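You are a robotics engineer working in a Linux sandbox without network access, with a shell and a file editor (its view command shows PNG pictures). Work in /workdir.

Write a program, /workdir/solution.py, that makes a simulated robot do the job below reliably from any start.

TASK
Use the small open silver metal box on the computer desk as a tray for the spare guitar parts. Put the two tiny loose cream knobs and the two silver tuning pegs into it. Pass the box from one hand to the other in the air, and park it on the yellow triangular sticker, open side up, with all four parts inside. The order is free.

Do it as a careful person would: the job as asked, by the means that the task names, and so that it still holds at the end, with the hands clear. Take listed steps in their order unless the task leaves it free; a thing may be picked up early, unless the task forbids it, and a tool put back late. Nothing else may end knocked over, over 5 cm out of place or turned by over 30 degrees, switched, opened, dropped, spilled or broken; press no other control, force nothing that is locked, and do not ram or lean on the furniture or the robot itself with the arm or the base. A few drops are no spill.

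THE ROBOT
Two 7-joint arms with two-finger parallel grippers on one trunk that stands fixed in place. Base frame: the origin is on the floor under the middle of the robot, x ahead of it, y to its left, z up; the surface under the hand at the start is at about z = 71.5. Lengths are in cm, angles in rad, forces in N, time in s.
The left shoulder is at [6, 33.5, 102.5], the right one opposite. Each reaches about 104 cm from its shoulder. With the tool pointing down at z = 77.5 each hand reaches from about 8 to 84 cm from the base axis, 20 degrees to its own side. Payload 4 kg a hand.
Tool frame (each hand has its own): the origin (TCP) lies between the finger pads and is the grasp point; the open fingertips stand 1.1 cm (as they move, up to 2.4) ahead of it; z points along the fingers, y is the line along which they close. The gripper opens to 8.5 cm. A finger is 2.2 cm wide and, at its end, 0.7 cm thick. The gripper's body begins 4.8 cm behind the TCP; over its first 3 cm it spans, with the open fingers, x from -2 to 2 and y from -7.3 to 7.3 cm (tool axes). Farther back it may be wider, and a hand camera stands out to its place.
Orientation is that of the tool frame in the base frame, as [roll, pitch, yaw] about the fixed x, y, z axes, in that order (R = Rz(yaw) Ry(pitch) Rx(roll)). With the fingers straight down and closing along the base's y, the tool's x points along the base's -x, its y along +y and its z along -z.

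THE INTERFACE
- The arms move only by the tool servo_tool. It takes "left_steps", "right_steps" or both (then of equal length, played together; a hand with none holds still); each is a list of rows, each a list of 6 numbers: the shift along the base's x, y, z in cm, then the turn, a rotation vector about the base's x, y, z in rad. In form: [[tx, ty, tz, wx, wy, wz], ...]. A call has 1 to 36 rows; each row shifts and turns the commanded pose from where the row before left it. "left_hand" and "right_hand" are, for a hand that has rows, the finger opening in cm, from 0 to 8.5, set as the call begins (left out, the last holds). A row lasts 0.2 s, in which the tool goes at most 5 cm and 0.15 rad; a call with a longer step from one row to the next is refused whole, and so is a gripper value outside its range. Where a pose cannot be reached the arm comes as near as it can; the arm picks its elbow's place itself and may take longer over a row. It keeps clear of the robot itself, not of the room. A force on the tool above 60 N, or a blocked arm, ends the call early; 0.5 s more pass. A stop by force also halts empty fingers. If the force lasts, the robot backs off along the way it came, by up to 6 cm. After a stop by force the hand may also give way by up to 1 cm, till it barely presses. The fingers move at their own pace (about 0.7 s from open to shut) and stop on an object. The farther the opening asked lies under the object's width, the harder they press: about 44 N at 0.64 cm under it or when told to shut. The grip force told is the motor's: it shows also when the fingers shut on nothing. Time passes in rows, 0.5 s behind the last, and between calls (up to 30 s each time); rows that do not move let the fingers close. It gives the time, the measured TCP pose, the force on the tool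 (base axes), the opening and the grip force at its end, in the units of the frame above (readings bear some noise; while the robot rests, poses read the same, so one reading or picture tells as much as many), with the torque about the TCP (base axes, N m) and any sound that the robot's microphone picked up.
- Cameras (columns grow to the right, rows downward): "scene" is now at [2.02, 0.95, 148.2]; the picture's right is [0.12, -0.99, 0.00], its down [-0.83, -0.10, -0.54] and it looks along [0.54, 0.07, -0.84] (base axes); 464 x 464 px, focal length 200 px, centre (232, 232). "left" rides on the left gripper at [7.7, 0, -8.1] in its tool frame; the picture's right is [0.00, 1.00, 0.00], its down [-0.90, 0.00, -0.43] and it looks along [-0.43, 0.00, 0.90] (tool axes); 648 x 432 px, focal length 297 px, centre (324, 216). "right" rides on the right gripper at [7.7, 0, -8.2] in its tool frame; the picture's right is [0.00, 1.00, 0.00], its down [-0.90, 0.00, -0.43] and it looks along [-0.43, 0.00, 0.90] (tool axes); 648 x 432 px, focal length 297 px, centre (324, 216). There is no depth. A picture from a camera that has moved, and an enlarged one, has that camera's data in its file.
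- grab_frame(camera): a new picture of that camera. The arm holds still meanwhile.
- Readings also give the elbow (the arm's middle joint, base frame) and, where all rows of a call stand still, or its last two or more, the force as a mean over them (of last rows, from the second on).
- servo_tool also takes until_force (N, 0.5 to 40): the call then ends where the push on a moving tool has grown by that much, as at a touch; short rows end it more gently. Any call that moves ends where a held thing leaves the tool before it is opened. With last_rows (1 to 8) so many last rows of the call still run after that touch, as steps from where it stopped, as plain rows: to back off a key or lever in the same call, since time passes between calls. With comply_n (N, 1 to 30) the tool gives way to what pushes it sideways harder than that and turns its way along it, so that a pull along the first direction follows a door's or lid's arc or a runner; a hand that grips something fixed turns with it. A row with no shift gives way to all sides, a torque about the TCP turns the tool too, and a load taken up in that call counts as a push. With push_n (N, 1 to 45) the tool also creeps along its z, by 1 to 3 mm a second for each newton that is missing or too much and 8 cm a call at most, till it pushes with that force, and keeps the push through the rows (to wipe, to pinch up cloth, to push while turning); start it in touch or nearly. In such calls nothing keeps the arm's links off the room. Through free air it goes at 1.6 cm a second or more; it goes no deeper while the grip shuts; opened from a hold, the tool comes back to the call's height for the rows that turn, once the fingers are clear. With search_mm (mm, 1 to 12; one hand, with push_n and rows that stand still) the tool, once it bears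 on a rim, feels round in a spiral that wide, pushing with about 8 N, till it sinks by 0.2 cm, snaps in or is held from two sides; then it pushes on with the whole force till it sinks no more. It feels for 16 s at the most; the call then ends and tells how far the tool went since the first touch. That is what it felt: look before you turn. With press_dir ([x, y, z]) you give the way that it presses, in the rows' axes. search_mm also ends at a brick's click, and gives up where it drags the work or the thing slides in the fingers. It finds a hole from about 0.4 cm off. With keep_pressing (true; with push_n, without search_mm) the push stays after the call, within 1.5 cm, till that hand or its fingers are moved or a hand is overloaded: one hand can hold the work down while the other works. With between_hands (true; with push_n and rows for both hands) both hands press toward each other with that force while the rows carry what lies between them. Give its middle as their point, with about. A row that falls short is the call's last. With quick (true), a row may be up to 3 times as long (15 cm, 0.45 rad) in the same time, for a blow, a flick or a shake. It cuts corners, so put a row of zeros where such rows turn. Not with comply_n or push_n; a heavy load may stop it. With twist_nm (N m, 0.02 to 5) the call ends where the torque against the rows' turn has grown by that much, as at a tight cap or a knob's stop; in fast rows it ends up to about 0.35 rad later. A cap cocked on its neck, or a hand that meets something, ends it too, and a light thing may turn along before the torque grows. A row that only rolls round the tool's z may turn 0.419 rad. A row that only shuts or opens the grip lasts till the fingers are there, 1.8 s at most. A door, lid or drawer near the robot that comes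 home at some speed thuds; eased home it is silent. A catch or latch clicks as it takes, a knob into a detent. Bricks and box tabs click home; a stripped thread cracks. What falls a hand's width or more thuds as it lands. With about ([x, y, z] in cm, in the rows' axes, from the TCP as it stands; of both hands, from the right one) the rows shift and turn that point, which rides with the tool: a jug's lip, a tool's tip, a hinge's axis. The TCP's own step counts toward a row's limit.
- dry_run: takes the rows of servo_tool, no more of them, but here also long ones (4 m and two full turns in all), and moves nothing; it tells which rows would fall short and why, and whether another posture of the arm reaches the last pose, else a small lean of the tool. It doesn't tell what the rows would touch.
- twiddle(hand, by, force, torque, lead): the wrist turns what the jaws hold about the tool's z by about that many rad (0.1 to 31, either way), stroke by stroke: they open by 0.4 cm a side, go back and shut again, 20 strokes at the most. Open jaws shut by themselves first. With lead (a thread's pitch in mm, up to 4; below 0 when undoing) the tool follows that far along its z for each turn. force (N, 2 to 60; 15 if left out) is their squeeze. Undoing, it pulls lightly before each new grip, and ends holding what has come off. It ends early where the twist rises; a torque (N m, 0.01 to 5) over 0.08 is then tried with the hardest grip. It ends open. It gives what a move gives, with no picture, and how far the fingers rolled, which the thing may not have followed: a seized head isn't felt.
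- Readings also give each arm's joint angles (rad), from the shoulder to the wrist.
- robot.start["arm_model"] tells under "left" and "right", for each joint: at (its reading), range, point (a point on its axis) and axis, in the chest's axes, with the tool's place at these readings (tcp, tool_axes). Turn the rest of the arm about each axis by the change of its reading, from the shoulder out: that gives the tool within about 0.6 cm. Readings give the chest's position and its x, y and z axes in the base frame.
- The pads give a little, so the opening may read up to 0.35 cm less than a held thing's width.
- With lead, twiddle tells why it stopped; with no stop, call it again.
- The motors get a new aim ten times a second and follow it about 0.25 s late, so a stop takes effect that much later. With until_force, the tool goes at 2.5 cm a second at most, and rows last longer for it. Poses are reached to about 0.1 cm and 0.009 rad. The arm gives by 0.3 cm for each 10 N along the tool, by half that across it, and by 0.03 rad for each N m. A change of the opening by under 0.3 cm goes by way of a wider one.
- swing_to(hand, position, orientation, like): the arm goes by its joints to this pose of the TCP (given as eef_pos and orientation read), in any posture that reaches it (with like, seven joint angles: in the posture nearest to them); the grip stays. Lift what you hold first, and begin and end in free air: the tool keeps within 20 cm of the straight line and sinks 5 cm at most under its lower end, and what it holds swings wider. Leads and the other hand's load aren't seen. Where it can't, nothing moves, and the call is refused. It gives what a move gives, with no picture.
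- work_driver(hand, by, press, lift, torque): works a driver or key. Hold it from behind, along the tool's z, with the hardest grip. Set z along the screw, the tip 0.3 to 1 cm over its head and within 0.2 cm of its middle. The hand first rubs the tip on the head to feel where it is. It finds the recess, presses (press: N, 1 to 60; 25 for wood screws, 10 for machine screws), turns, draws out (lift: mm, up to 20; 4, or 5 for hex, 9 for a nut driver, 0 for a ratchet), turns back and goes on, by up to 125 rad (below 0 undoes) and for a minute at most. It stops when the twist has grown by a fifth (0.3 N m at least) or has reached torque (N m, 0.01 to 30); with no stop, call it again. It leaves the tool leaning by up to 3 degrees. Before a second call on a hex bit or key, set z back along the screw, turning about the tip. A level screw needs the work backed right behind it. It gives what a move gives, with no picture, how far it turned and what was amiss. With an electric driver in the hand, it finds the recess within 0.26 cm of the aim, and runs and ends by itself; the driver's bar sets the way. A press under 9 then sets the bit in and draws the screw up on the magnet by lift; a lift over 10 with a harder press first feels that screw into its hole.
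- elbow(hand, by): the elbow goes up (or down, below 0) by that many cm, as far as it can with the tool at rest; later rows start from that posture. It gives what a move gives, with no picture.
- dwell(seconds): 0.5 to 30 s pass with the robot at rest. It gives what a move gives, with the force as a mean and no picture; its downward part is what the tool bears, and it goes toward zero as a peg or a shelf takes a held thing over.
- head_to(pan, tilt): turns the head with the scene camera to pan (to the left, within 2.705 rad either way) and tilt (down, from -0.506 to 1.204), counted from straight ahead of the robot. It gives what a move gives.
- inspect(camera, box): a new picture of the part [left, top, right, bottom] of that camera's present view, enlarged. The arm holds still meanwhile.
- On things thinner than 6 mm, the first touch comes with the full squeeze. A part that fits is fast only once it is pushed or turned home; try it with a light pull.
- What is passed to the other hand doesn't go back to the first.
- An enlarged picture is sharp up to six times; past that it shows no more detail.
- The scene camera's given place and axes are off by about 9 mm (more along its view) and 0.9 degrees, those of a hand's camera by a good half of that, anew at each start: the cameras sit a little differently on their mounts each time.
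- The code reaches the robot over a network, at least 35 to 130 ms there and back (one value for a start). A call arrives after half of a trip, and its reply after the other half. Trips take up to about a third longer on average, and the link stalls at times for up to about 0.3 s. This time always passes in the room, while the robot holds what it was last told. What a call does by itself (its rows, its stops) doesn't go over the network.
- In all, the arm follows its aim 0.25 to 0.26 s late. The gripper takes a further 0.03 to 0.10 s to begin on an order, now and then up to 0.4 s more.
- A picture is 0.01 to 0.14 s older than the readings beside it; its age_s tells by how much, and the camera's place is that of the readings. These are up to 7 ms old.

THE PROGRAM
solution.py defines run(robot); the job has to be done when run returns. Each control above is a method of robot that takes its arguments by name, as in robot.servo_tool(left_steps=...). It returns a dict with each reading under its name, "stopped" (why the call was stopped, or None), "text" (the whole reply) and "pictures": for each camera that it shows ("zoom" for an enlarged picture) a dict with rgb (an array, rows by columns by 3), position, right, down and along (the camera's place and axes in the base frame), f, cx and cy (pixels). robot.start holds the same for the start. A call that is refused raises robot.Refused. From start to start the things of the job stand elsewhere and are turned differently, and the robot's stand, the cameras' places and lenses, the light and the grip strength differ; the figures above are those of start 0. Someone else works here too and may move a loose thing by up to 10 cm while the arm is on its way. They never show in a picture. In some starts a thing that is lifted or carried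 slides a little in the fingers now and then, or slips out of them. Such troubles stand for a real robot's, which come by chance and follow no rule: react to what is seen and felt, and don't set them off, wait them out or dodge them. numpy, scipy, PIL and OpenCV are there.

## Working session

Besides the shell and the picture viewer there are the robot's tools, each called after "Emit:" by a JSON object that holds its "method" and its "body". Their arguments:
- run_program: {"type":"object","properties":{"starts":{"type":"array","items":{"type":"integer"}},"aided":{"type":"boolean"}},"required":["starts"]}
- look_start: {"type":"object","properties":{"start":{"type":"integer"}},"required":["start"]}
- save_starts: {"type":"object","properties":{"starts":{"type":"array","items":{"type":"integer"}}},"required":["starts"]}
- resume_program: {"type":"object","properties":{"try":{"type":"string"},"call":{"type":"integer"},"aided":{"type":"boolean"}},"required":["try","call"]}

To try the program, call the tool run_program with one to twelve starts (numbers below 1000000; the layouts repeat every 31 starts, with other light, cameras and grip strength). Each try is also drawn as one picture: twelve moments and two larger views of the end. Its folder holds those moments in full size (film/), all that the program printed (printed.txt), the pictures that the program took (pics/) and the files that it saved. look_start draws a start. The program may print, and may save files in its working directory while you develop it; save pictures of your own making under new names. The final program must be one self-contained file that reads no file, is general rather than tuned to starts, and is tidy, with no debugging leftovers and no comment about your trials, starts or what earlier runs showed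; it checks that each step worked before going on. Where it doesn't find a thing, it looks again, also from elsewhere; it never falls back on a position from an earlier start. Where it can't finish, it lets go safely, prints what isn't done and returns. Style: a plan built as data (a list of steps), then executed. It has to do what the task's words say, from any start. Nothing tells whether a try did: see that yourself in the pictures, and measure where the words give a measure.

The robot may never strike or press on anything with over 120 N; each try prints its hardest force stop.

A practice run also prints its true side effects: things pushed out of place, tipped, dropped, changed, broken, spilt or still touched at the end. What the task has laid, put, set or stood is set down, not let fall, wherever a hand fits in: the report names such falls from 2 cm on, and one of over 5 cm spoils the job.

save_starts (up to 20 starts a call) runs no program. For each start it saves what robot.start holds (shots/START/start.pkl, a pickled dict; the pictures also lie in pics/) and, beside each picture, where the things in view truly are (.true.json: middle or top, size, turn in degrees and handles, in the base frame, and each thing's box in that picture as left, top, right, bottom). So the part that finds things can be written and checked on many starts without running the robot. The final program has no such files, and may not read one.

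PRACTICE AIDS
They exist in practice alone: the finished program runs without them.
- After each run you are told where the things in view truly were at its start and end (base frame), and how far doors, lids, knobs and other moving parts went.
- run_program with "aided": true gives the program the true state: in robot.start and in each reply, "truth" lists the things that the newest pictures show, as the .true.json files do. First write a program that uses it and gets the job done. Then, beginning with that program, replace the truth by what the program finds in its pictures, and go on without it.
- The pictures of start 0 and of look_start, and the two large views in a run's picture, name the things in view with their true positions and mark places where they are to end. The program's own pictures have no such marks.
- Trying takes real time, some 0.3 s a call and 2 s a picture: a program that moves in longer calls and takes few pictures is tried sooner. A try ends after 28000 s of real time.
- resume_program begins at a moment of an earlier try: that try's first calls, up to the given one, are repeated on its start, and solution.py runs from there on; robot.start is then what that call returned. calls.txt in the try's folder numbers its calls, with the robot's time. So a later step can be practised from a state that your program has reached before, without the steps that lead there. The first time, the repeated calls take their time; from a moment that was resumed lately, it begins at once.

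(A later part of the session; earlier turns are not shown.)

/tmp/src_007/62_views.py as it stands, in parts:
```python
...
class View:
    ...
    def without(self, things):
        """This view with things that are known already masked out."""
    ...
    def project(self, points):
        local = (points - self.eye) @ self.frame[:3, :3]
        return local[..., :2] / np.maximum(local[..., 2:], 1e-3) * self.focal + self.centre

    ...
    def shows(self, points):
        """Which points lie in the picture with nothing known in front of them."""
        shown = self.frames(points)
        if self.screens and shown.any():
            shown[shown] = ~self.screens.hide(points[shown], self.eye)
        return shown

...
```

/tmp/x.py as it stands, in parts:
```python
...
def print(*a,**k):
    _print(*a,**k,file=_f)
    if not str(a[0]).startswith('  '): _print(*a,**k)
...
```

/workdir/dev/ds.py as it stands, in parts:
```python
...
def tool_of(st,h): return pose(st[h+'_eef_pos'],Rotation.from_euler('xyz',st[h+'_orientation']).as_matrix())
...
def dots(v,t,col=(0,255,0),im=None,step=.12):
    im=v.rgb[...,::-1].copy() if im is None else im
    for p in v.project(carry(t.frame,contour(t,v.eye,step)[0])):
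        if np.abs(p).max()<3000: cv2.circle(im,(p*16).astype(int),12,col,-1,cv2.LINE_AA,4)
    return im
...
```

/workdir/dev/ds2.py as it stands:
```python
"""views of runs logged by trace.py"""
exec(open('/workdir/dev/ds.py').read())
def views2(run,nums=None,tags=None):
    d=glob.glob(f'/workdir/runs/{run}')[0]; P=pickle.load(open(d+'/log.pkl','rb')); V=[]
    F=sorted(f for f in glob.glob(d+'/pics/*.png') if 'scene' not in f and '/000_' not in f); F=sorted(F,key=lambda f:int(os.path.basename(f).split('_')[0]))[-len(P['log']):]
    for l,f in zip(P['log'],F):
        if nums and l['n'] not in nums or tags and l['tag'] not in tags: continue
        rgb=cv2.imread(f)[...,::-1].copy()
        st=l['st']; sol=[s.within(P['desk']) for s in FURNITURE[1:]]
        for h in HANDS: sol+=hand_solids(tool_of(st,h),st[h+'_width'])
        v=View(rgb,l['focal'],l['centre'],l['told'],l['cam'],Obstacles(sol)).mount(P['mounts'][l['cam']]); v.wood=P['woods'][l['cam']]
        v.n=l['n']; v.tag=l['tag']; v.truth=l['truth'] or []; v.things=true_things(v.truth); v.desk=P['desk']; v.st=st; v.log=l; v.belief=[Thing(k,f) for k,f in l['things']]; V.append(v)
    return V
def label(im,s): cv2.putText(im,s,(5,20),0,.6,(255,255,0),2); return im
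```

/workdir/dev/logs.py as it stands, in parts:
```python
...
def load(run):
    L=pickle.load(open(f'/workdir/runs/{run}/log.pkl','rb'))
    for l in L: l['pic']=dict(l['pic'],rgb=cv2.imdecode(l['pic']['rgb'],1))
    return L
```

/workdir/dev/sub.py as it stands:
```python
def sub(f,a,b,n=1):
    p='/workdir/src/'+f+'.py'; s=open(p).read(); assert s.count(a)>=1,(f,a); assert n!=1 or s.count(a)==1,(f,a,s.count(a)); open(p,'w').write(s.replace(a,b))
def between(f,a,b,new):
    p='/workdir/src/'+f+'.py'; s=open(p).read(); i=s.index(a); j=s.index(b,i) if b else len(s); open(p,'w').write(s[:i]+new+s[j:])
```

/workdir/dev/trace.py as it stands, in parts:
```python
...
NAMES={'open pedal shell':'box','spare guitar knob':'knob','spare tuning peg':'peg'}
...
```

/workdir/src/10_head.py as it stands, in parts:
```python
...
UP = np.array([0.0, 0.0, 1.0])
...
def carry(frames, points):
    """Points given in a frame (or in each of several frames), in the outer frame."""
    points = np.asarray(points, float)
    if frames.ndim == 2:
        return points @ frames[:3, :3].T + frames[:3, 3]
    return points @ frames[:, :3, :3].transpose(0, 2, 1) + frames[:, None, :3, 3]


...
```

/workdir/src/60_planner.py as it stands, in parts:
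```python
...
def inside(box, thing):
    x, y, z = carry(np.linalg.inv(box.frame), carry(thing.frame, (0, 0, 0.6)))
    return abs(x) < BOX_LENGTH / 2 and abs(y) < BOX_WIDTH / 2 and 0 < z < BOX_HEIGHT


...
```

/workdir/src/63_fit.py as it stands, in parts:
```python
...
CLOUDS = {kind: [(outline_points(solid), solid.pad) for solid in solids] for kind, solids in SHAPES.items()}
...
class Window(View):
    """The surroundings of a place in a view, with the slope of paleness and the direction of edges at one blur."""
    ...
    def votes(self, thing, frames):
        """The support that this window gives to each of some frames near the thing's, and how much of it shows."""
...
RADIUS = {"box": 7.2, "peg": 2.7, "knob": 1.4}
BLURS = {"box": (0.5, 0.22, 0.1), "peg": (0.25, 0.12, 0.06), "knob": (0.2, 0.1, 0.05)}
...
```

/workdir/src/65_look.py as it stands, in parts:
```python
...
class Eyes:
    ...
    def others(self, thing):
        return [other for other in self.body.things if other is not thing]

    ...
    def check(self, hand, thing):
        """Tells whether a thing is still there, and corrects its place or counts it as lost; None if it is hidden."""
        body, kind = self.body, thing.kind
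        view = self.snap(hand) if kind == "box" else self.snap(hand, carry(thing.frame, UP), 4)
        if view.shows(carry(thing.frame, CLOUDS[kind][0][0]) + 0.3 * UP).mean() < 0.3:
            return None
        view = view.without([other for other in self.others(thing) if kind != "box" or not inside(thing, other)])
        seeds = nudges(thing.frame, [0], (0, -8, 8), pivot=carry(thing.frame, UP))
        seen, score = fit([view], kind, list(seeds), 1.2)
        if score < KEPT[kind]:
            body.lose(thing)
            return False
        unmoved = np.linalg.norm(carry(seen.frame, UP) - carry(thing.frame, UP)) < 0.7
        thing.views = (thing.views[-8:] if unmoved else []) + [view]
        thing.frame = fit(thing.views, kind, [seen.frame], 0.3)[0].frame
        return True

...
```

Emit:
{"method": "run_program", "body": {"starts": [35,47,41,54,58,70], "aided": true}}

```text
start 35: the program ran to its end; ended at 596 s after 247 calls; force stops 0; side effects: none; picture: runs/015_start35/film.png
truly, at the start (base frame, cm): spare guitar knob middle [90.3, -34.4, 82.3], turned -90.0 degrees; open pedal shell middle [64.0, -1.4, 73.3], turned 1.0 degrees; spare guitar knob middle [89.8, -36.1, 82.3], turned -90.0 degrees; spare tuning peg middle [68.4, 21.9, 73.0], turned 123.0 degrees; spare tuning peg middle [73.1, -13.3, 73.0], turned -144.0 degrees; triangle sticker middle [67.3, 35.5, 71.5], turned 89.0 degrees; wireless microphone middle [68.2, -0.4, 91.1], turned -90.0 degrees; function key middle [81.0, 23.6, 73.6], slid to -0.0 (shut 0.0, open 0.3); alt key middle [81.1, 21.3, 73.6], slid to -0.0 (shut 0.0, open 0.3); control key middle [80.9, 25.8, 73.6], slid to -0.0 (shut 0.0, open 0.3)
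truly, at the end (base frame, cm): spare guitar knob middle [71.0, 37.8, 72.9], turned -27.0 degrees; open pedal shell middle [68.5, 35.2, 73.4], turned 138.0 degrees; spare guitar knob middle [69.5, 36.1, 72.9], turned 7.0 degrees; spare tuning peg middle [66.5, 32.6, 73.5], turned 166.0 degrees; spare tuning peg middle [68.2, 34.6, 73.5], turned 148.0 degrees; triangle sticker middle [67.3, 35.5, 71.5], turned 89.0 degrees; mug middle [78.0, 60.0, 80.7], turned -90.0 degrees; control key middle [80.9, 25.8, 73.6], slid to -0.0 (shut 0.0, open 0.3); string packet middle [67.0, 69.0, 76.3], turned -73.0 degrees; function key middle [81.0, 23.6, 73.6], slid to -0.0 (shut 0.0, open 0.3); shift key middle [82.8, 25.0, 73.7], slid to -0.0 (shut 0.0, open 0.3); alt key middle [81.1, 21.3, 73.6], slid to -0.0 (shut 0.0, open 0.3); caps lock key middle [84.6, 25.5, 73.8], slid to -0.0 (shut 0.0, open 0.3); letter z key middle [82.9, 22.1, 73.7], slid to -0.0 (shut 0.0, open 0.3); tab key middle [86.4, 25.8, 74.0], slid to -0.0 (shut 0.0, open 0.3); letter a key middle [84.7, 23.0, 73.8], slid to -0.0 (shut 0.0, open 0.3)
truly, parts that move: function key slides from 0 (shut) to 3 (open) mm: -0 at the start, -0 to -0 on the way, -0 at the end; alt key slides from 0 (shut) to 3 (open) mm: -0 at the start, -0 to -0 on the way, -0 at the end; control key slides from 0 (shut) to 3 (open) mm: -0 at the start, -0 to -0 on the way, -0 at the end; shift key slides from 0 (shut) to 3 (open) mm: -0 at the start, -0 to -0 on the way, -0 at the end; letter z key slides from 0 (shut) to 3 (open) mm: -0 at the start, -0 to -0 on the way, -0 at the end; letter x key slides from 0 (shut) to 3 (open) mm: -0 at the start, -0 to -0 on the way, -0 at the end; caps lock key slides from 0 (shut)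 to 3 (open) mm: -0 at the start, -0 to -0 on the way, -0 at the end; letter c key slides from 0 (shut) to 3 (open) mm: -0 at the start, -0 to -0 on the way, -0 at the end
trouble in 'put the first knob into the box': the box is no longer where it was parked
the box stands on the sticker with all four parts in it
cpu 169 sim 588.3

start 47: the program ran to its end; ended at 474 s after 197 calls; force stops 0; side effects: none; picture: runs/015_start47/film.png
truly, at the start (base frame, cm): spare guitar knob middle [80.3, -24.4, 82.3], turned -90.0 degrees; open pedal shell middle [58.7, 12.8, 73.3], turned -175.0 degrees; spare guitar knob middle [79.8, -26.1, 82.3], turned -90.0 degrees; spare tuning peg middle [61.4, 26.8, 73.0], turned -68.0 degrees; spare tuning peg middle [61.0, -2.9, 73.0], turned -137.0 degrees; triangle sticker middle [55.6, 40.8, 71.5], turned -2.0 degrees; wireless microphone middle [58.2, 9.6, 91.1], turned -90.0 degrees; alt key middle [71.1, 31.3, 73.6], slid to -0.0 (shut 0.0, open 0.3); function key middle [71.0, 33.6, 73.6], slid to -0.0 (shut 0.0, open 0.3); space key middle [71.4, 24.5, 73.5], slid to -0.0 (shut 0.0, open 0.3); control key middle [70.9, 35.8, 73.6], slid to -0.0 (shut 0.0, open 0.3); letter c key middle [73.0, 28.4, 73.7], slid to -0.0 (shut 0.0, open 0.3); letter x key middle [73.0, 30.2, 73.7], slid to -0.0 (shut 0.0, open 0.3); letter v key middle [73.1, 26.6, 73.7], slid to -0.0 (shut 0.0, open 0.3); letter z key middle [72.9, 32.1, 73.7], slid to -0.0 (shut 0.0, open 0.3); letter b key middle [73.2, 24.8, 73.7], slid to -0.0 (shut 0.0, open 0.3)
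truly, at the end (base frame, cm): spare guitar knob middle [57.4, 43.1, 72.9], turned 27.0 degrees; open pedal shell middle [55.3, 39.8, 73.4], turned 146.0 degrees; spare guitar knob middle [56.1, 41.1, 72.9], turned 7.0 degrees; spare tuning peg middle [53.4, 37.0, 73.5], turned -38.0 degrees; spare tuning peg middle [54.9, 38.9, 73.5], turned 145.0 degrees; triangle sticker middle [55.6, 40.8, 71.5], turned -2.0 degrees; control key middle [70.9, 35.8, 73.6], slid to -0.0 (shut 0.0, open 0.3); function key middle [71.0, 33.6, 73.6], slid to -0.0 (shut 0.0, open 0.3); shift key middle [72.8, 35.0, 73.7], slid to -0.0 (shut 0.0, open 0.3); alt key middle [71.1, 31.3, 73.6], slid to -0.0 (shut 0.0, open 0.3); mug middle [68.0, 70.0, 80.7], turned -90.0 degrees; letter z key middle [72.9, 32.1, 73.7], slid to -0.0 (shut 0.0, open 0.3); caps lock key middle [74.6, 35.5, 73.8], slid to -0.0 (shut 0.0, open 0.3); letter x key middle [73.0, 30.2, 73.7], slid to -0.0 (shut 0.0, open 0.3); letter a key middle [74.7, 33.0, 73.8], slid to -0.0 (shut 0.0, open 0.3); tab key middle [76.4, 35.8, 74.0], slid to -0.0 (shut 0.0, open 0.3)
truly, parts that move: alt key slides from 0 (shut) to 3 (open) mm: -0 at the start, -0 to -0 on the way, -0 at the end; function key slides from 0 (shut) to 3 (open) mm: -0 at the start, -0 to -0 on the way, -0 at the end; space key slides from 0 (shut) to 3 (open) mm: -0 at the start, -0 to -0 on the way, -0 at the end; control key slides from 0 (shut) to 3 (open) mm: -0 at the start, -0 to -0 on the way, -0 at the end; letter c key slides from 0 (shut) to 3 (open) mm: -0 at the start, -0 to -0 on the way, -0 at the end; letter x key slides from 0 (shut) to 3 (open) mm: -0 at the start, -0 to -0 on the way, -0 at the end; letter v key slides from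 0 (shut) to 3 (open) mm: -0 at the start, -0 to -0 on the way, -0 at the end; letter z key slides from 0 (shut) to 3 (open) mm: -0 at the start, -0 to -0 on the way, -0 at the end
the box stands on the sticker with all four parts in it
cpu 147 sim 465.1

start 41: the program ran to its end; ended at 458 s after 189 calls; force stops 0; side effects: none; picture: runs/015_start41/film.png
truly, at the start (base frame, cm): spare guitar knob middle [60.3, -34.4, 82.3], turned -90.0 degrees; open pedal shell middle [38.6, 11.5, 73.3], turned -29.0 degrees; spare guitar knob middle [59.8, -36.1, 82.3], turned -90.0 degrees; spare tuning peg middle [33.8, 26.2, 73.0], turned 121.0 degrees; spare tuning peg middle [42.0, 0.4, 73.0], turned -142.0 degrees; triangle sticker middle [45.1, 33.2, 71.5], turned -90.0 degrees; microphone boom middle [39.1, -23.3, 95.0], turned to -0.0 degrees (shut 0.0, open 40.0); wireless microphone middle [38.2, -0.4, 91.1], turned -90.0 degrees; headphones middle [70.2, -27.2, 108.7], turned -126.0 degrees; square monitor screen middle [66.4, -32.3, 100.8], turned to -0.1 degrees (shut -2.0, open 15.0); guitar pick middle [54.7, -23.0, 80.1], turned 10.0 degrees; guitar pick middle [57.1, -20.1, 80.1], turned -70.0 degrees; keypad period key middle [52.3, -11.2, 73.5], slid to -0.0 (shut 0.0, open 0.3); keypad enter key middle [53.3, -13.0, 73.5], slid to -0.0 (shut 0.0, open 0.3); keypad zero key middle [52.2, -8.5, 73.5], slid to -0.0 (shut 0.0, open 0.3); keypad three key middle [54.1, -11.1, 73.6], slid to -0.0 (shut 0.0, open 0.3)
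truly, at the end (base frame, cm): spare guitar knob middle [46.7, 36.3, 72.9], turned 30.0 degrees; open pedal shell middle [44.0, 33.3, 73.4], turned -40.0 degrees; spare guitar knob middle [44.9, 34.3, 72.9], turned 2.0 degrees; spare tuning peg middle [42.3, 30.9, 73.5], turned 155.0 degrees; spare tuning peg middle [43.7, 32.6, 73.5], turned -29.0 degrees; triangle sticker middle [45.1, 33.2, 71.5], turned -90.0 degrees; mug middle [48.0, 60.0, 80.7], turned -90.0 degrees; control key middle [50.9, 25.9, 73.6], slid to -0.0 (shut 0.0, open 0.3); function key middle [51.0, 23.6, 73.6], slid to -0.0 (shut 0.0, open 0.3); shift key middle [52.8, 25.0, 73.7], slid to -0.0 (shut 0.0, open 0.3); caps lock key middle [54.6, 25.5, 73.8], slid to -0.0 (shut 0.0, open 0.3); alt key middle [51.1, 21.3, 73.6], slid to -0.0 (shut 0.0, open 0.3); letter z key middle [52.9, 22.1, 73.7], slid to -0.0 (shut 0.0, open 0.3); tab key middle [56.4, 25.8, 74.0], slid to -0.0 (shut 0.0, open 0.3); microphone boom middle [39.1, -23.3, 95.0], turned to -0.0 degrees (shut 0.0, open 40.0); letter a key middle [54.7, 23.0, 73.8], slid to -0.0 (shut 0.0, open 0.3)
truly, parts that move: microphone boom turns from 0 (shut) to 40 (open) degrees: -0 at the start, -0 to -0 on the way, -0 at the end; square monitor screen turns from -2 (shut) to 15 (open) degrees: -0.1 at the start, -0.2 to -0.1 on the way, -0.2 at the end; keypad period key slides from 0 (shut) to 3 (open) mm: -0 at the start, -0 to -0 on the way, -0 at the end; keypad enter key slides from 0 (shut) to 3 (open) mm: -0 at the start, -0 to -0 on the way, -0 at the end; keypad zero key slides from 0 (shut) to 3 (open) mm: -0 at the start, -0 to -0 on the way, -0 at the end; keypad three key slides from 0 (shut) to 3 (open) mm: -0 at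 the start, -0 to -0 on the way, -0 at the end; square monitor power button slides from 0 (shut) to 2 (open) mm: -0 at the start, -0 to -0 on the way, -0 at the end; lamp neck turns from -5 (shut) to 12 (open) degrees: 0 at the start, 0 to 0 on the way, 0 at the end
the box stands on the sticker with all four parts in it
cpu 161 sim 457.8

start 54: the program ran to its end; ended at 447 s after 189 calls; force stops 0; side effects: none; picture: runs/015_start54/film.png
truly, at the start (base frame, cm): spare guitar knob middle [60.3, -34.4, 82.3], turned -90.0 degrees; open pedal shell middle [40.3, 12.9, 73.3], turned -172.0 degrees; spare guitar knob middle [59.8, -36.1, 82.3], turned -90.0 degrees; spare tuning peg middle [36.4, 24.8, 73.0], turned -32.0 degrees; spare tuning peg middle [37.9, -2.8, 73.0], turned -43.0 degrees; triangle sticker middle [45.1, 33.2, 71.5], turned -90.0 degrees; microphone boom middle [39.1, -23.3, 95.0], turned to -0.0 degrees (shut 0.0, open 40.0); square monitor screen middle [66.4, -32.3, 100.8], turned to -0.1 degrees (shut -2.0, open 15.0); headphones middle [70.2, -27.2, 108.7], turned -126.0 degrees; guitar pick middle [54.7, -23.0, 80.1], turned 10.0 degrees; guitar pick middle [57.1, -20.1, 80.1], turned -70.0 degrees; ballpoint pen middle [61.5, -28.0, 80.4], turned -36.0 degrees; wireless microphone middle [38.2, -0.4, 91.1], turned -90.0 degrees; pen cap middle [58.7, -31.8, 80.4], turned -36.0 degrees; square monitor power button middle [56.4, -43.4, 87.1], slid to -0.0 (shut 0.0, open 0.2); guitar pick middle [53.5, -39.8, 80.1], turned -20.0 degrees
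truly, at the end (base frame, cm): spare guitar knob middle [45.9, 35.6, 72.9], turned 32.0 degrees; open pedal shell middle [43.5, 32.9, 73.4], turned -40.0 degrees; spare guitar knob middle [44.4, 33.9, 72.9], turned 5.0 degrees; spare tuning peg middle [41.6, 30.2, 73.5], turned -37.0 degrees; spare tuning peg middle [43.5, 32.2, 73.5], turned 144.0 degrees; triangle sticker middle [45.1, 33.2, 71.5], turned -90.0 degrees; control key middle [50.9, 25.9, 73.6], slid to -0.0 (shut 0.0, open 0.3); mug middle [48.0, 60.0, 80.7], turned -90.0 degrees; function key middle [51.0, 23.6, 73.6], slid to -0.0 (shut 0.0, open 0.3); shift key middle [52.8, 25.0, 73.7], slid to -0.0 (shut 0.0, open 0.3); caps lock key middle [54.6, 25.5, 73.8], slid to -0.0 (shut 0.0, open 0.3); alt key middle [51.1, 21.3, 73.6], slid to -0.0 (shut 0.0, open 0.3); letter z key middle [52.9, 22.1, 73.7], slid to -0.0 (shut 0.0, open 0.3); microphone boom middle [39.1, -23.3, 95.0], turned to -0.0 degrees (shut 0.0, open 40.0); tab key middle [56.4, 25.8, 74.0], slid to -0.0 (shut 0.0, open 0.3); letter a key middle [54.7, 23.0, 73.8], slid to -0.0 (shut 0.0, open 0.3)
truly, parts that move: microphone boom turns from 0 (shut) to 40 (open) degrees: -0 at the start, -0 to -0 on the way, -0 at the end; square monitor screen turns from -2 (shut) to 15 (open) degrees: -0.1 at the start, -0.1 to -0.1 on the way, -0.1 at the end; square monitor power button slides from 0 (shut) to 2 (open) mm: -0 at the start, -0 to -0 on the way, -0 at the end; lamp neck turns from -5 (shut) to 12 (open) degrees: 0 at the start, 0 to 0 on the way, 0 at the end; wide monitor screen turns from -2 (shut) to 15 (open) degrees: -0.1 at the start, -0.1 to -0.1 on the way, -0.1 at the end; caps lock key slides from 0 (shut) to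 3 (open) mm: -0 at the start, -0 to -0 on the way, -0 at the end; shift key slides from 0 (shut) to 3 (open) mm: -0 at the start, -0 to -0 on the way, -0 at the end; control key slides from 0 (shut) to 3 (open) mm: -0 at the start, -0 to -0 on the way, -0 at the end
the box stands on the sticker with all four parts in it
cpu 164 sim 438.7

start 58: the program ran to its end; ended at 493 s after 205 calls; force stops 0; side effects: none; picture: runs/015_start58/film.png
truly, at the start (base frame, cm): spare guitar knob middle [65.3, -29.4, 82.3], turned -90.0 degrees; open pedal shell middle [45.1, 10.2, 73.3], turned -16.0 degrees; spare guitar knob middle [64.8, -31.1, 82.3], turned -90.0 degrees; spare tuning peg middle [35.7, 14.8, 73.0], turned 91.0 degrees; spare tuning peg middle [38.1, -7.9, 73.0], turned 51.0 degrees; triangle sticker middle [43.4, 35.0, 71.5], turned -94.0 degrees; microphone boom middle [44.1, -18.3, 95.0], turned to -0.0 degrees (shut 0.0, open 40.0); square monitor screen middle [71.4, -27.3, 100.8], turned to -0.1 degrees (shut -2.0, open 15.0); wireless microphone middle [43.2, 4.6, 91.1], turned -90.0 degrees; headphones middle [75.2, -22.2, 108.7], turned -126.0 degrees; square monitor power button middle [61.4, -38.4, 87.1], slid to -0.0 (shut 0.0, open 0.2); guitar pick middle [59.7, -18.0, 80.1], turned 10.0 degrees; guitar pick middle [62.1, -15.1, 80.1], turned -70.0 degrees; pen cap middle [63.7, -26.8, 80.4], turned -36.0 degrees; guitar pick middle [58.5, -34.8, 80.1], turned -20.0 degrees; alt key middle [56.1, 26.3, 73.6], slid to -0.0 (shut 0.0, open 0.3)
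truly, at the end (base frame, cm): spare guitar knob middle [44.0, 38.8, 72.9], turned 44.0 degrees; open pedal shell middle [42.2, 35.1, 73.4], turned -27.0 degrees; spare guitar knob middle [42.6, 36.6, 72.9], turned 14.0 degrees; spare tuning peg middle [40.6, 32.4, 73.5], turned 165.0 degrees; spare tuning peg middle [41.8, 34.7, 73.5], turned 165.0 degrees; triangle sticker middle [43.4, 35.0, 71.5], turned -94.0 degrees; control key middle [55.9, 30.9, 73.6], slid to -0.0 (shut 0.0, open 0.3); function key middle [56.0, 28.6, 73.6], slid to -0.0 (shut 0.0, open 0.3); shift key middle [57.8, 30.0, 73.7], slid to -0.0 (shut 0.0, open 0.3); alt key middle [56.1, 26.3, 73.6], slid to -0.0 (shut 0.0, open 0.3); mug middle [53.0, 65.0, 80.7], turned -90.0 degrees; letter z key middle [57.9, 27.1, 73.7], slid to -0.0 (shut 0.0, open 0.3); caps lock key middle [59.6, 30.5, 73.8], slid to -0.0 (shut 0.0, open 0.3); letter x key middle [57.9, 25.2, 73.7], slid to -0.0 (shut 0.0, open 0.3); letter a key middle [59.7, 28.0, 73.8], slid to -0.0 (shut 0.0, open 0.3); tab key middle [61.4, 30.8, 74.0], slid to -0.0 (shut 0.0, open 0.3)
truly, parts that move: microphone boom turns from 0 (shut) to 40 (open) degrees: -0 at the start, -0 to -0 on the way, -0 at the end; square monitor screen turns from -2 (shut) to 15 (open) degrees: -0.1 at the start, -0.1 to -0.1 on the way, -0.1 at the end; square monitor power button slides from 0 (shut) to 2 (open) mm: -0 at the start, -0 to -0 on the way, -0 at the end; alt key slides from 0 (shut) to 3 (open) mm: -0 at the start, -0 to -0 on the way, -0 at the end; lamp neck turns from -5 (shut) to 12 (open) degrees: 0 at the start, 0 to 0 on the way, 0 at the end; function key slides from 0 (shut) to 3 (open) mm: -0 at the start, -0 to -0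 on the way, -0 at the end; letter z key slides from 0 (shut) to 3 (open) mm: -0 at the start, -0 to -0 on the way, -0 at the end; control key slides from 0 (shut) to 3 (open) mm: -0 at the start, -0 to -0 on the way, -0 at the end
the box stands on the sticker with all four parts in it
cpu 146 sim 491.5

start 70: the program ran to its end; ended at 460 s after 211 calls; force stops 0; side effects: none; picture: runs/015_start70/film.png
truly, at the start (base frame, cm): spare guitar knob middle [65.3, -29.4, 82.3], turned -90.0 degrees; open pedal shell middle [40.2, 3.6, 73.3], turned 8.0 degrees; spare guitar knob middle [64.8, -31.1, 82.3], turned -90.0 degrees; spare tuning peg middle [42.9, 17.6, 73.0], turned -88.0 degrees; spare tuning peg middle [44.9, -13.3, 73.0], turned 38.0 degrees; triangle sticker middle [50.1, 38.2, 71.5], turned -90.0 degrees; microphone boom middle [44.1, -18.3, 95.0], turned to -0.0 degrees (shut 0.0, open 40.0); wireless microphone middle [43.2, 4.6, 91.1], turned -90.0 degrees; square monitor screen middle [71.4, -27.3, 100.8], turned to -0.1 degrees (shut -2.0, open 15.0); guitar pick middle [59.7, -18.0, 80.1], turned 10.0 degrees; square monitor power button middle [61.4, -38.4, 87.1], slid to -0.0 (shut 0.0, open 0.2); headphones middle [75.2, -22.2, 108.7], turned -126.0 degrees; pen cap middle [63.7, -26.8, 80.4], turned -36.0 degrees; guitar pick middle [62.1, -15.1, 80.1], turned -70.0 degrees; guitar pick middle [58.5, -34.8, 80.1], turned -20.0 degrees; ballpoint pen middle [66.5, -23.0, 80.4], turned -36.0 degrees
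truly, at the end (base frame, cm): spare guitar knob middle [50.8, 41.4, 72.9], turned 40.0 degrees; open pedal shell middle [48.7, 38.0, 73.4], turned 149.0 degrees; spare guitar knob middle [49.5, 39.4, 72.9], turned 8.0 degrees; spare tuning peg middle [46.8, 35.1, 73.5], turned -33.0 degrees; spare tuning peg middle [48.5, 37.5, 73.5], turned 153.0 degrees; triangle sticker middle [50.1, 38.2, 71.5], turned -90.0 degrees; control key middle [55.9, 30.9, 73.6], slid to -0.0 (shut 0.0, open 0.3); mug middle [53.0, 65.0, 80.7], turned -90.0 degrees; function key middle [56.0, 28.6, 73.6], slid to -0.0 (shut 0.0, open 0.3); shift key middle [57.8, 30.0, 73.7], slid to -0.0 (shut 0.0, open 0.3); caps lock key middle [59.6, 30.5, 73.8], slid to -0.0 (shut 0.0, open 0.3); alt key middle [56.1, 26.3, 73.6], slid to -0.0 (shut 0.0, open 0.3); letter z key middle [57.9, 27.1, 73.7], slid to -0.0 (shut 0.0, open 0.3); tab key middle [61.4, 30.8, 74.0], slid to -0.0 (shut 0.0, open 0.3); letter a key middle [59.7, 28.0, 73.8], slid to -0.0 (shut 0.0, open 0.3); letter x key middle [57.9, 25.2, 73.7], slid to -0.0 (shut 0.0, open 0.3)
truly, parts that move: microphone boom turns from 0 (shut) to 40 (open) degrees: -0 at the start, -0 to -0 on the way, -0 at the end; square monitor screen turns from -2 (shut) to 15 (open) degrees: -0.1 at the start, -0.1 to -0.1 on the way, -0.1 at the end; square monitor power button slides from 0 (shut) to 2 (open) mm: -0 at the start, -0 to -0 on the way, -0 at the end; lamp neck turns from -5 (shut) to 12 (open) degrees: 0 at the start, 0 to 0 on the way, 0 at the end; wide monitor screen turns from -2 (shut) to 15 (open) degrees: -0.1 at the start, -0.1 to -0.1 on the way, -0.1 at the end; space key slides from 0 (shut) to 3 (open) mm: -0 at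 the start, -0 to -0 on the way, -0 at the end; letter b key slides from 0 (shut) to 3 (open) mm: -0 at the start, -0 to -0 on the way, -0 at the end; letter v key slides from 0 (shut) to 3 (open) mm: -0 at the start, -0 to -0 on the way, -0 at the end
the box stands on the sticker with all four parts in it
cpu 135 sim 453.6
```

```bash
cd /workdir; grep -v '^    #' runs/015_start35/trace.txt | cut -c1-150 | sed -n 7,40p; grep -cE 'REFUSED' runs/015_*/trace.txt; grep -hE 'STOP|thud|click' runs/015_*/trace.txt | cut -c1-110 | awk '{print $3,$(NF-3),$(NF-2),$(NF-1),$NF}' | sort | uniq -c
```

```text
  check #48 [1.2, 1.14] box True [  4.22 -41.52   0.  ] err[ 0.03 -0.11  0.  ] yaw-0 lean0/0 1s
  check_box_in #59 [1.01] box moved[ 0.   -0.09  0.1 ] err[-0.05  0.05  0.16] yaw-0 lean1/0 0s
  check_box_in #65 [1.18] box moved[-0.1   0.   -0.17] err[-0.03 -0.14  0.  ] yaw-0 lean2/0 0s
  check #81 [0.91, 0.91] box True [ 8.74 -4.86  0.1 ] err[0.18 0.04 0.  ] yaw-0 lean0/0 0s
  check #87 [1.26, 1.23] knob True [ 30.6  -74.43   9.9 ] err[ 0.   -0.11  0.  ] lean0/0 0s
  check #104 [0.28] box False [ 8.74 -4.86  0.1 ] err[0.18 0.04 0.  ] yaw-0 lean0/0 0s
trouble in 'put the first knob into the box': the box is no longer where it was parked
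  check #116 [1.12, 1.12] knob True [  5.94 -30.05   0.  ] err[ 0.09 -0.14  0.  ] lean0/0 0s
  pick_out #126 [1.02] box 0.95 [ 8.65 -4.95  0.  ] err[ 0.09 -0.05 -0.1 ] yaw-0 lean0/0 0s
  check #129 [1.24, 1.16] knob True [  5.95 -30.03   0.  ] err[ 0.1  -0.12  0.  ] lean0/0 0s
  check #140 [1.29, 1.08] box True [ 8.66 -4.94  0.  ] err[ 0.1  -0.04 -0.1 ] yaw-0 lean0/0 1s
  check_stowed #145 [0.43] knob seen=True [-3.55 -0.05  0.4 ] err[-0.04  0.02 -0.09] lean0/0 0s
  check #146 [1.26, 1.11] box True [ 8.67 -4.93  0.  ] err[ 0.11 -0.03 -0.1 ] yaw-0 lean0/0 1s
  check #154 [1.42, 1.42] knob True [ 30.55 -76.17   9.9 ] err[-0.06 -0.15  0.  ] lean0/0 0s
  check #159 [1.26, 1.31] knob True [ 30.57 -76.19   9.9 ] err[-0.04 -0.17  0.  ] lean0/0 0s
  check #178 [1.1, 1.12] box True [ 8.67 -4.92  0.  ] err[ 0.11 -0.02 -0.1 ] yaw-0 lean0/0 1s
  check_stowed #183 [0.73] knob seen=True [-1.23 -0.09  0.4 ] err[-0.13 -0.05 -0.09] lean0/0 0s
  check #184 [0.99, 1.12] box True [ 8.69 -4.9   0.  ] err[ 0.13 -0.1  -0.1 ] yaw-0 lean0/0 1s
  check #191 [0.78, 0.58] peg True [  8.56 -18.19   0.  ] err[ 0.05 -0.09  0.  ] yaw0 lean0/0 1s
  check #199 [1.13, 1.12] box True [ 8.67 -4.92  0.  ] err[ 0.11 -0.12 -0.1 ] yaw-0 lean0/0 1s
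  check_stowed #204 [0.27] peg seen=False [3.27 0.12 0.4 ] err[ 0.   -0.01 -0.09] yaw-10 lean0/0 0s
  check #205 [1.13, 1.12] box True [ 8.65 -4.93  0.  ] err[ 0.09 -0.13 -0.1 ] yaw-0 lean0/0 1s
  check #212 [0.57, 0.44] peg True [ 13.35 -53.36   0.  ] err[ 0.02 -0.08  0.  ] yaw-1 lean0/0 1s
  check #231 [1.16, 1.11] box True [ 8.65 -4.93  0.  ] err[ 0.09 -0.13 -0.1 ] yaw-0 lean0/0 1s
  check_stowed #236 [0.38] peg seen=True [ 0.81 -0.06  0.41] err[-0.21 -0.1  -0.09] yaw-0 lean0/0 0s
  check #237 [1.22, 1.1] box True [ 8.65 -4.94  0.  ] err[ 0.09 -0.15 -0.1 ] yaw-0 lean0/0 1s
  check #244 [0.87, 1.07] box True [ 8.66 -4.95  0.  ] err[ 0.1  -0.15 -0.1 ] yaw-0 lean0/0 1s
  pick_out #247 [0.18, 0.21, 0.29, 0.28] peg 0.29 [ 19.08 -16.55   0.87] err[ 9.08  1.34 -0.63] yaw154 lean90/0 12s
the box stands on the sticker with all four parts in it
cpu 169 sim 588.3
runs/015_start35/trace.txt:0
runs/015_start41/trace.txt:0
runs/015_start47/trace.txt:0
runs/015_start54/trace.txt:0
runs/015_start58/trace.txt:0
runs/015_start70/trace.txt:0
      4 servo line, as far a
      3 servo line, as far al
      2 servo row's line, as f
      8 servo row's line, as far
```

View /workdir/runs/015_start35/film.png

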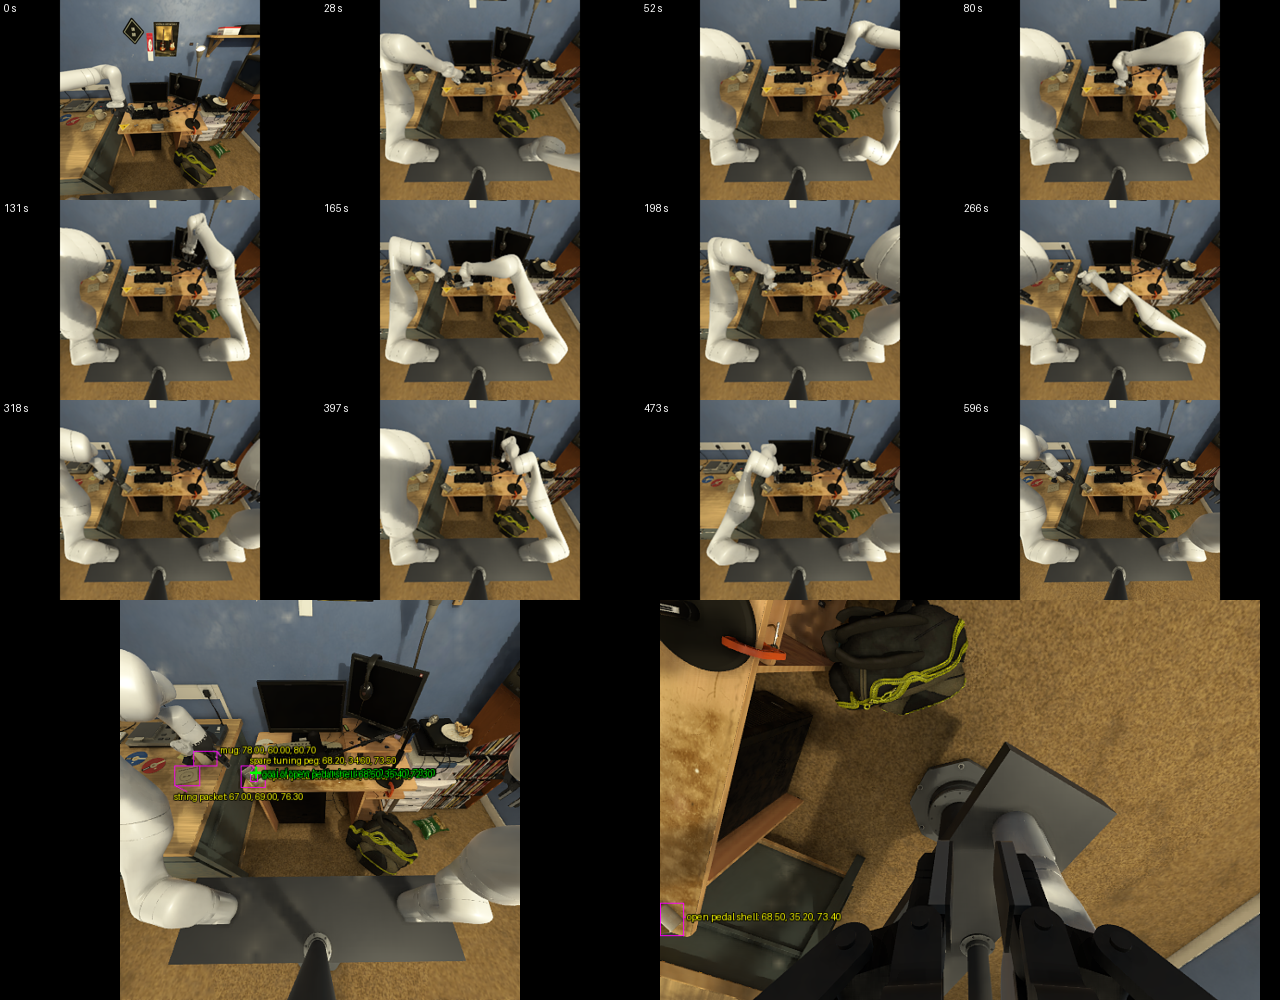

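```bash
cd /workdir; export OMP_NUM_THREADS=1; cat > dev/k3.py <<'E'
exec(open('/workdir/dev/ds2.py').read())
run=sys.argv[1]; kind=sys.argv[2]; ims=[]
for v in views2(run,nums=[int(a) for a in sys.argv[3:]]):
    im=v.rgb[...,::-1].copy()
    for t in v.belief:
        if t.kind==kind: im=dots(v,t,im=im,step=.3 if kind=='box' else .12)
    ims.append(label(cv2.resize(im,(648,432)),f'{v.n} {v.hand}'))
ims+=[0*ims[0]]*(len(ims)%2)
cv2.imwrite('/tmp/k1.png',np.vstack([np.hstack(ims[k:k+2]) for k in range(0,len(ims),2)]))
E
python3 dev/k3.py 015_start35 box 104 178; grep -E '#10[2-4] ' runs/015_start35/trace.txt; for r in runs/015_*; do grep -E '  check #.*box' $r/trace.txt | awk '{printf "%s ",$3}'; echo; done
```

```text
    #102 t265.2 swing r [12.27 -6.07  9.49] az44 t46 w1.04 F0.6  
    #103 t266.4 swing r [10.48 -2.94  9.08] az47 t48 w1.04 F0.7  
  check #104 [0.28] box False [ 8.74 -4.86  0.1 ] err[0.18 0.04 0.  ] yaw-0 lean0/0 0s
[1.2, [0.91, [0.28] [1.29, [1.26, [1.1, [0.99, [1.13, [1.13, [1.16, [1.22, [0.87, 
[1.43, [1.01, [1.13, [1.15, [1.2, [1.22, [1.2, [1.19, [1.14, [1.14, [1.06, 
[1.13, [1.14, [1.12, [1.11, [1.16, [1.12, [1.46, [1.45, [1.26, [1.31, [1.1, 
[1.4, [1.21, [1.09, [1.04, [0.99, [0.92, [1.27, [1.29, [1.11, [1.14, [1.08, 
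[1.4, [1.04, [1.21, [1.19, [1.22, [1.19, [1.27, [1.25, [1.23, [1.27, [1.09, 
[1.33, [1.28, [1.19, [1.18, [1.24, [1.2, [1.09, [1.1, [1.25, [1.25, [1.0, 
```

View /tmp/k1.png

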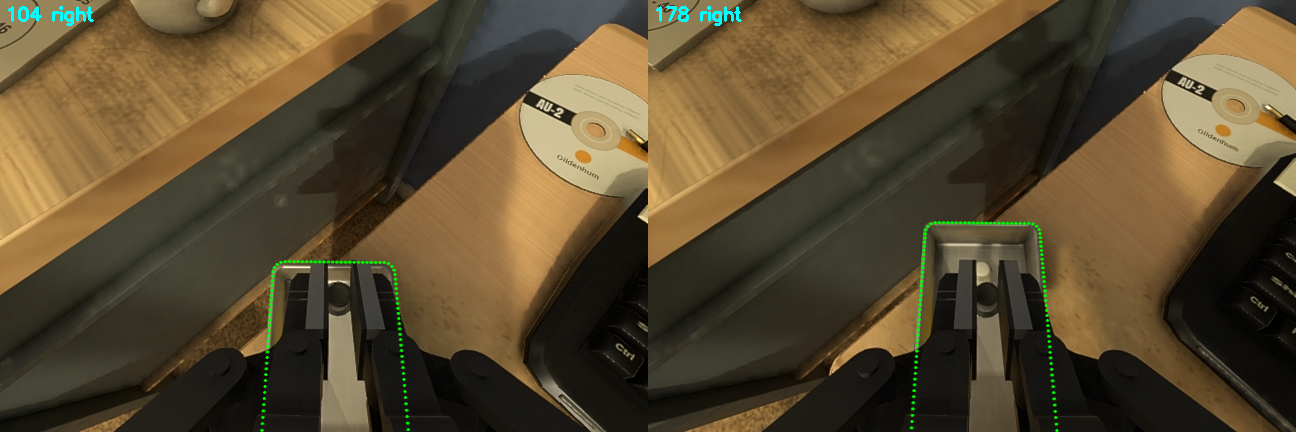

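```bash
cd /workdir; export OMP_NUM_THREADS=1; cat > dev/k5.py <<'E'
exec(open('/workdir/dev/ds2.py').read())
R={}
for run in sorted(glob.glob('/workdir/runs/015_*')+glob.glob('/workdir/runs/009_start4*')):
  run=os.path.basename(run)
  for v in views2(run,tags=['check']):
    c=[t for t in v.belief if (t.kind=='box')!=v.log['zoom'] and not any(l and l[0]==t.kind and np.linalg.norm((tool_of(v.st,h)@l[1])[:3,3]-t.place)<.3 for h,l in v.log['loads'].items())]
    if not c: continue
    t=min(c,key=lambda t:np.linalg.norm(v.project(carry(t.frame,UP))-np.array(v.rgb.shape[1::-1])/2))
    w=v.without([o for o in v.belief if o is not t and (t.kind!='box' or not inside(t,o))])
    s,sh=Window(w,carry(t.frame,UP),RADIUS[t.kind]+2.2,BLURS[t.kind][-1]).votes(t,t.frame[None])
    R.setdefault(t.kind,[]).append((round(sh,2),round(float(s[0])/max(sh,.01),2)))
for k,r in R.items(): print(k,len(r),[tuple(map(float,x)) for x in sorted(r)[:16]])
E
python3 dev/k5.py
```

```text
box 128 [(0.11, 1.02), (0.29, 1.21), (0.4, 1.14), (0.44, 0.77), (0.51, 0.95), (0.55, 1.28), (0.55, 1.33), (0.59, 1.14), (0.59, 1.19), (0.59, 1.25), (0.59, 1.26), (0.59, 1.35), (0.6, 1.12), (0.61, 1.08), (0.61, 1.1), (0.61, 1.11)]
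knob 35 [(0.68, 0.87), (0.68, 0.92), (0.68, 0.99), (0.69, 0.93), (0.69, 0.94), (0.69, 1.02), (0.7, 0.66), (0.7, 0.78), (0.7, 0.96), (0.78, 1.01), (0.96, 1.16), (1.0, 0.27), (1.0, 0.88), (1.0, 1.03), (1.0, 1.09), (1.0, 1.1)]
peg 26 [(0.78, 0.59), (1.0, 0.28), (1.0, 0.36), (1.0, 0.37), (1.0, 0.41), (1.0, 0.43), (1.0, 0.46), (1.0, 0.49), (1.0, 0.52), (1.0, 0.55), (1.0, 0.63), (1.0, 0.66), (1.0, 0.66), (1.0, 0.66), (1.0, 0.66), (1.0, 0.69)]
```

```bash
cd /workdir; export OMP_NUM_THREADS=1; cat > /tmp/e.py <<'E'
import sys; sys.path.insert(0,'dev')
from sub import *
sub('65_look','''        if view.shows(carry(thing.frame, CLOUDS[kind][0][0]) + 0.3 * UP).mean() < 0.3:
            return None
        view = view.without([other for other in self.others(thing) if kind != "box" or not inside(thing, other)])
''','''        view = view.without([other for other in self.others(thing) if kind != "box" or not inside(thing, other)])
        if Window(view, carry(thing.frame, UP), RADIUS[kind] + 2, BLURS[kind][-1]).votes(thing, thing.frame[None])[1] < 0.3:
            return None
''')
E
python3 /tmp/e.py; for r in runs/009_* runs/007_* runs/008_*; do echo "$r: $(grep -h trouble $r/printed.txt | sed 's/trouble in//' | cut -c1-110 | head -3 | tr '\n' ';')"; done; cat > dev/k6.py <<'E'
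exec(open('/workdir/dev/ds2.py').read())
for d in sorted(glob.glob('/workdir/runs/009_*')+glob.glob('/workdir/runs/015_*')):
    P=pickle.load(open(d+'/log.pkl','rb')); I=np.linalg.inv(P['desk']); seen={}; held=set()
    for l in P['log']:
        for t in l['truth'] or []:
            k=NAMES.get(t['name'])
            if not k: continue
            p=carry(I,t['centre']); S=seen.setdefault(k,[])
            if all(np.linalg.norm(p-q)>1.2 for q,_ in S): S.append((p,l['n']))
    print(os.path.basename(d),*[k+' '+' '.join(f"#{n}({p[0]:.0f},{p[1]:.0f},{p[2]:.0f})" for p,n in S if p[1]<-13 and p[2]<(11 if k=='knob' else 2.2)) for k,S in seen.items()],sep=' | ')
E
python3 dev/k6.py
```

```text
runs/009_start31:  'put the second knob into the box': the knob slipped out of the right hand; 'put the first peg into the box': the peg is no longer where it was seen; 'put the second peg into the box': the peg slipped out of the left hand;
runs/009_start33: 
runs/009_start36:  'put the second peg into the box': no way to take the peg;
runs/009_start37: 
runs/009_start38:  'put the first knob into the box': the right hand shut to 0.00 cm at the knob; 'put the second knob into the box': no way to take the knob; 'put the second knob into the box': no way to take the knob;
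runs/009_start39:  'put the first peg into the box': the peg slipped out of the left hand; 'put the first peg into the box': the left arm did not arrive (stopped (left hand): the held thing left the t; 'put the second peg into the box': the peg slipped out of the left hand;
runs/009_start40: 
runs/009_start42:  'put the second peg into the box': the peg was stopped above the box's floor;
runs/009_start43:  'pass the box from the right hand to the left': the box is no longer where it was seen; 'put the first peg into the box': the peg slipped out of the left hand; 'put the first peg into the box': the left arm did not arrive (stopped (left hand): the held thing left the t;
runs/009_start44:  'pass the box from the right hand to the left': the right hand shut to 0.00 cm at the box;
runs/009_start45:  'put the second peg into the box': the left hand shut to 0.02 cm at the peg;
runs/009_start51:  'put the first knob into the box': the knob slipped out of the right hand; 'put the second knob into the box': the knob is no longer where it was seen; 'put the second knob into the box': the knob was not found;
runs/007_start1:  'pass the box from the right hand to the left': the right hand shut to 0.28 cm at the box; 'pass the box from the right hand to the left': the box is no longer where it was seen; 'park the box on the sticker': no room to set the box down;
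runs/007_start10: 
runs/007_start16:  'pass the box from the right hand to the left': the box is out of the other hand's reach; 'pass the box from the right hand to the left': no place to pass the box; 'pass the box from the right hand to the left': the box is out of the other hand's reach;
runs/007_start24: 
runs/007_start3:  'pass the box from the right hand to the left': the left hand was blocked at the box;
runs/007_start4:  'park the box on the sticker': something is under the box; 'put the first knob into the box': no free way for the arm; 'put the second knob into the box': the right hand shut to 0.00 cm at the knob;
runs/008_start16: 
009_start31 | knob #5(30,-75,11) #21(30,-76,11) #128(11,-31,1) | box #5(6,-31,2) | peg #5(5,-20,1) #5(10,-49,1) #52(10,-27,1)
009_start33 | knob #5(30,-74,11) #5(30,-76,11) | box #5(6,-32,2) | peg #5(9,-56,1)
009_start36 | knob #5(31,-74,11) #5(30,-76,11) | box #5(3,-40,2) | peg #5(12,-20,1) #5(7,-53,1) #53(5,-18,1)
009_start37 | knob #5(30,-74,11) #5(30,-76,11) | box #5(6,-37,2) | peg #5(7,-13,1) #5(9,-54,1)
009_start38 | knob #5(31,-74,11) #5(30,-76,11) #114(38,-70,11) | box #5(6,-38,2) | peg #5(4,-21,1) #5(5,-47,1)
009_start39 | knob #5(31,-74,11) #5(30,-76,11) | box #5(5,-41,2) | peg #5(8,-27,2) #5(10,-58,2) #161(7,-25,2)
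009_start40 | box #5(9,-24,2) | peg #5(5,-35,2) #5(8,-49,2) | knob #6(31,-74,11) #6(30,-76,11)
009_start42 | knob #5(31,-74,11) #5(30,-76,11) | box #5(8,-30,2) #36(8,-33,2) | peg #5(13,-17,1) #5(5,-41,1) #191(9,-26,1)
009_start43 | knob #5(30,-74,11) #5(30,-76,11) | box #5(4,-33,2) #38(8,-38,2) | peg #5(12,-18,1) #5(6,-52,1)
009_start44 | knob #5(31,-74,11) #5(30,-76,11) | box #5(5,-32,2) #47(11,-40,2) | peg #5(7,-16,1) #5(2,-66,1)
009_start45 | knob #5(30,-74,11) #5(30,-76,11) | box #5(6,-41,2) | peg #5(10,-17,1) #5(9,-61,1) #174(12,-69,1)
009_start51 | knob #5(30,-74,11) #5(30,-76,11) #93(31,-47,3) | box #5(8,-45,2) | peg #5(13,-17,1) #5(11,-55,1)
015_start35 | knob #5(31,-74,11) #5(30,-76,11) #116(6,-30,1) | box #5(4,-41,2) | peg #5(9,-18,1) #5(13,-53,1)
015_start41 | knob #5(30,-74,11) #5(30,-76,11) | box #5(8,-28,2) | peg #5(4,-14,1) #5(12,-40,1)
015_start47 | knob #5(30,-74,11) #5(30,-76,11) | box #5(9,-37,2) | peg #5(12,-23,1) #5(11,-53,1) #154(4,-13,2)
015_start54 | knob #5(30,-74,11) #5(30,-76,11) | box #5(10,-27,2) | peg #5(6,-15,1) #5(8,-43,1)
015_start58 | knob #5(31,-74,11) #5(30,-76,11) | box #5(10,-35,2) | peg #5(1,-30,1) #5(3,-53,1)
015_start70 | knob #5(30,-74,11) #5(30,-76,11) | box #5(5,-41,2) | peg #5(8,-27,1) #5(10,-58,1)
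```

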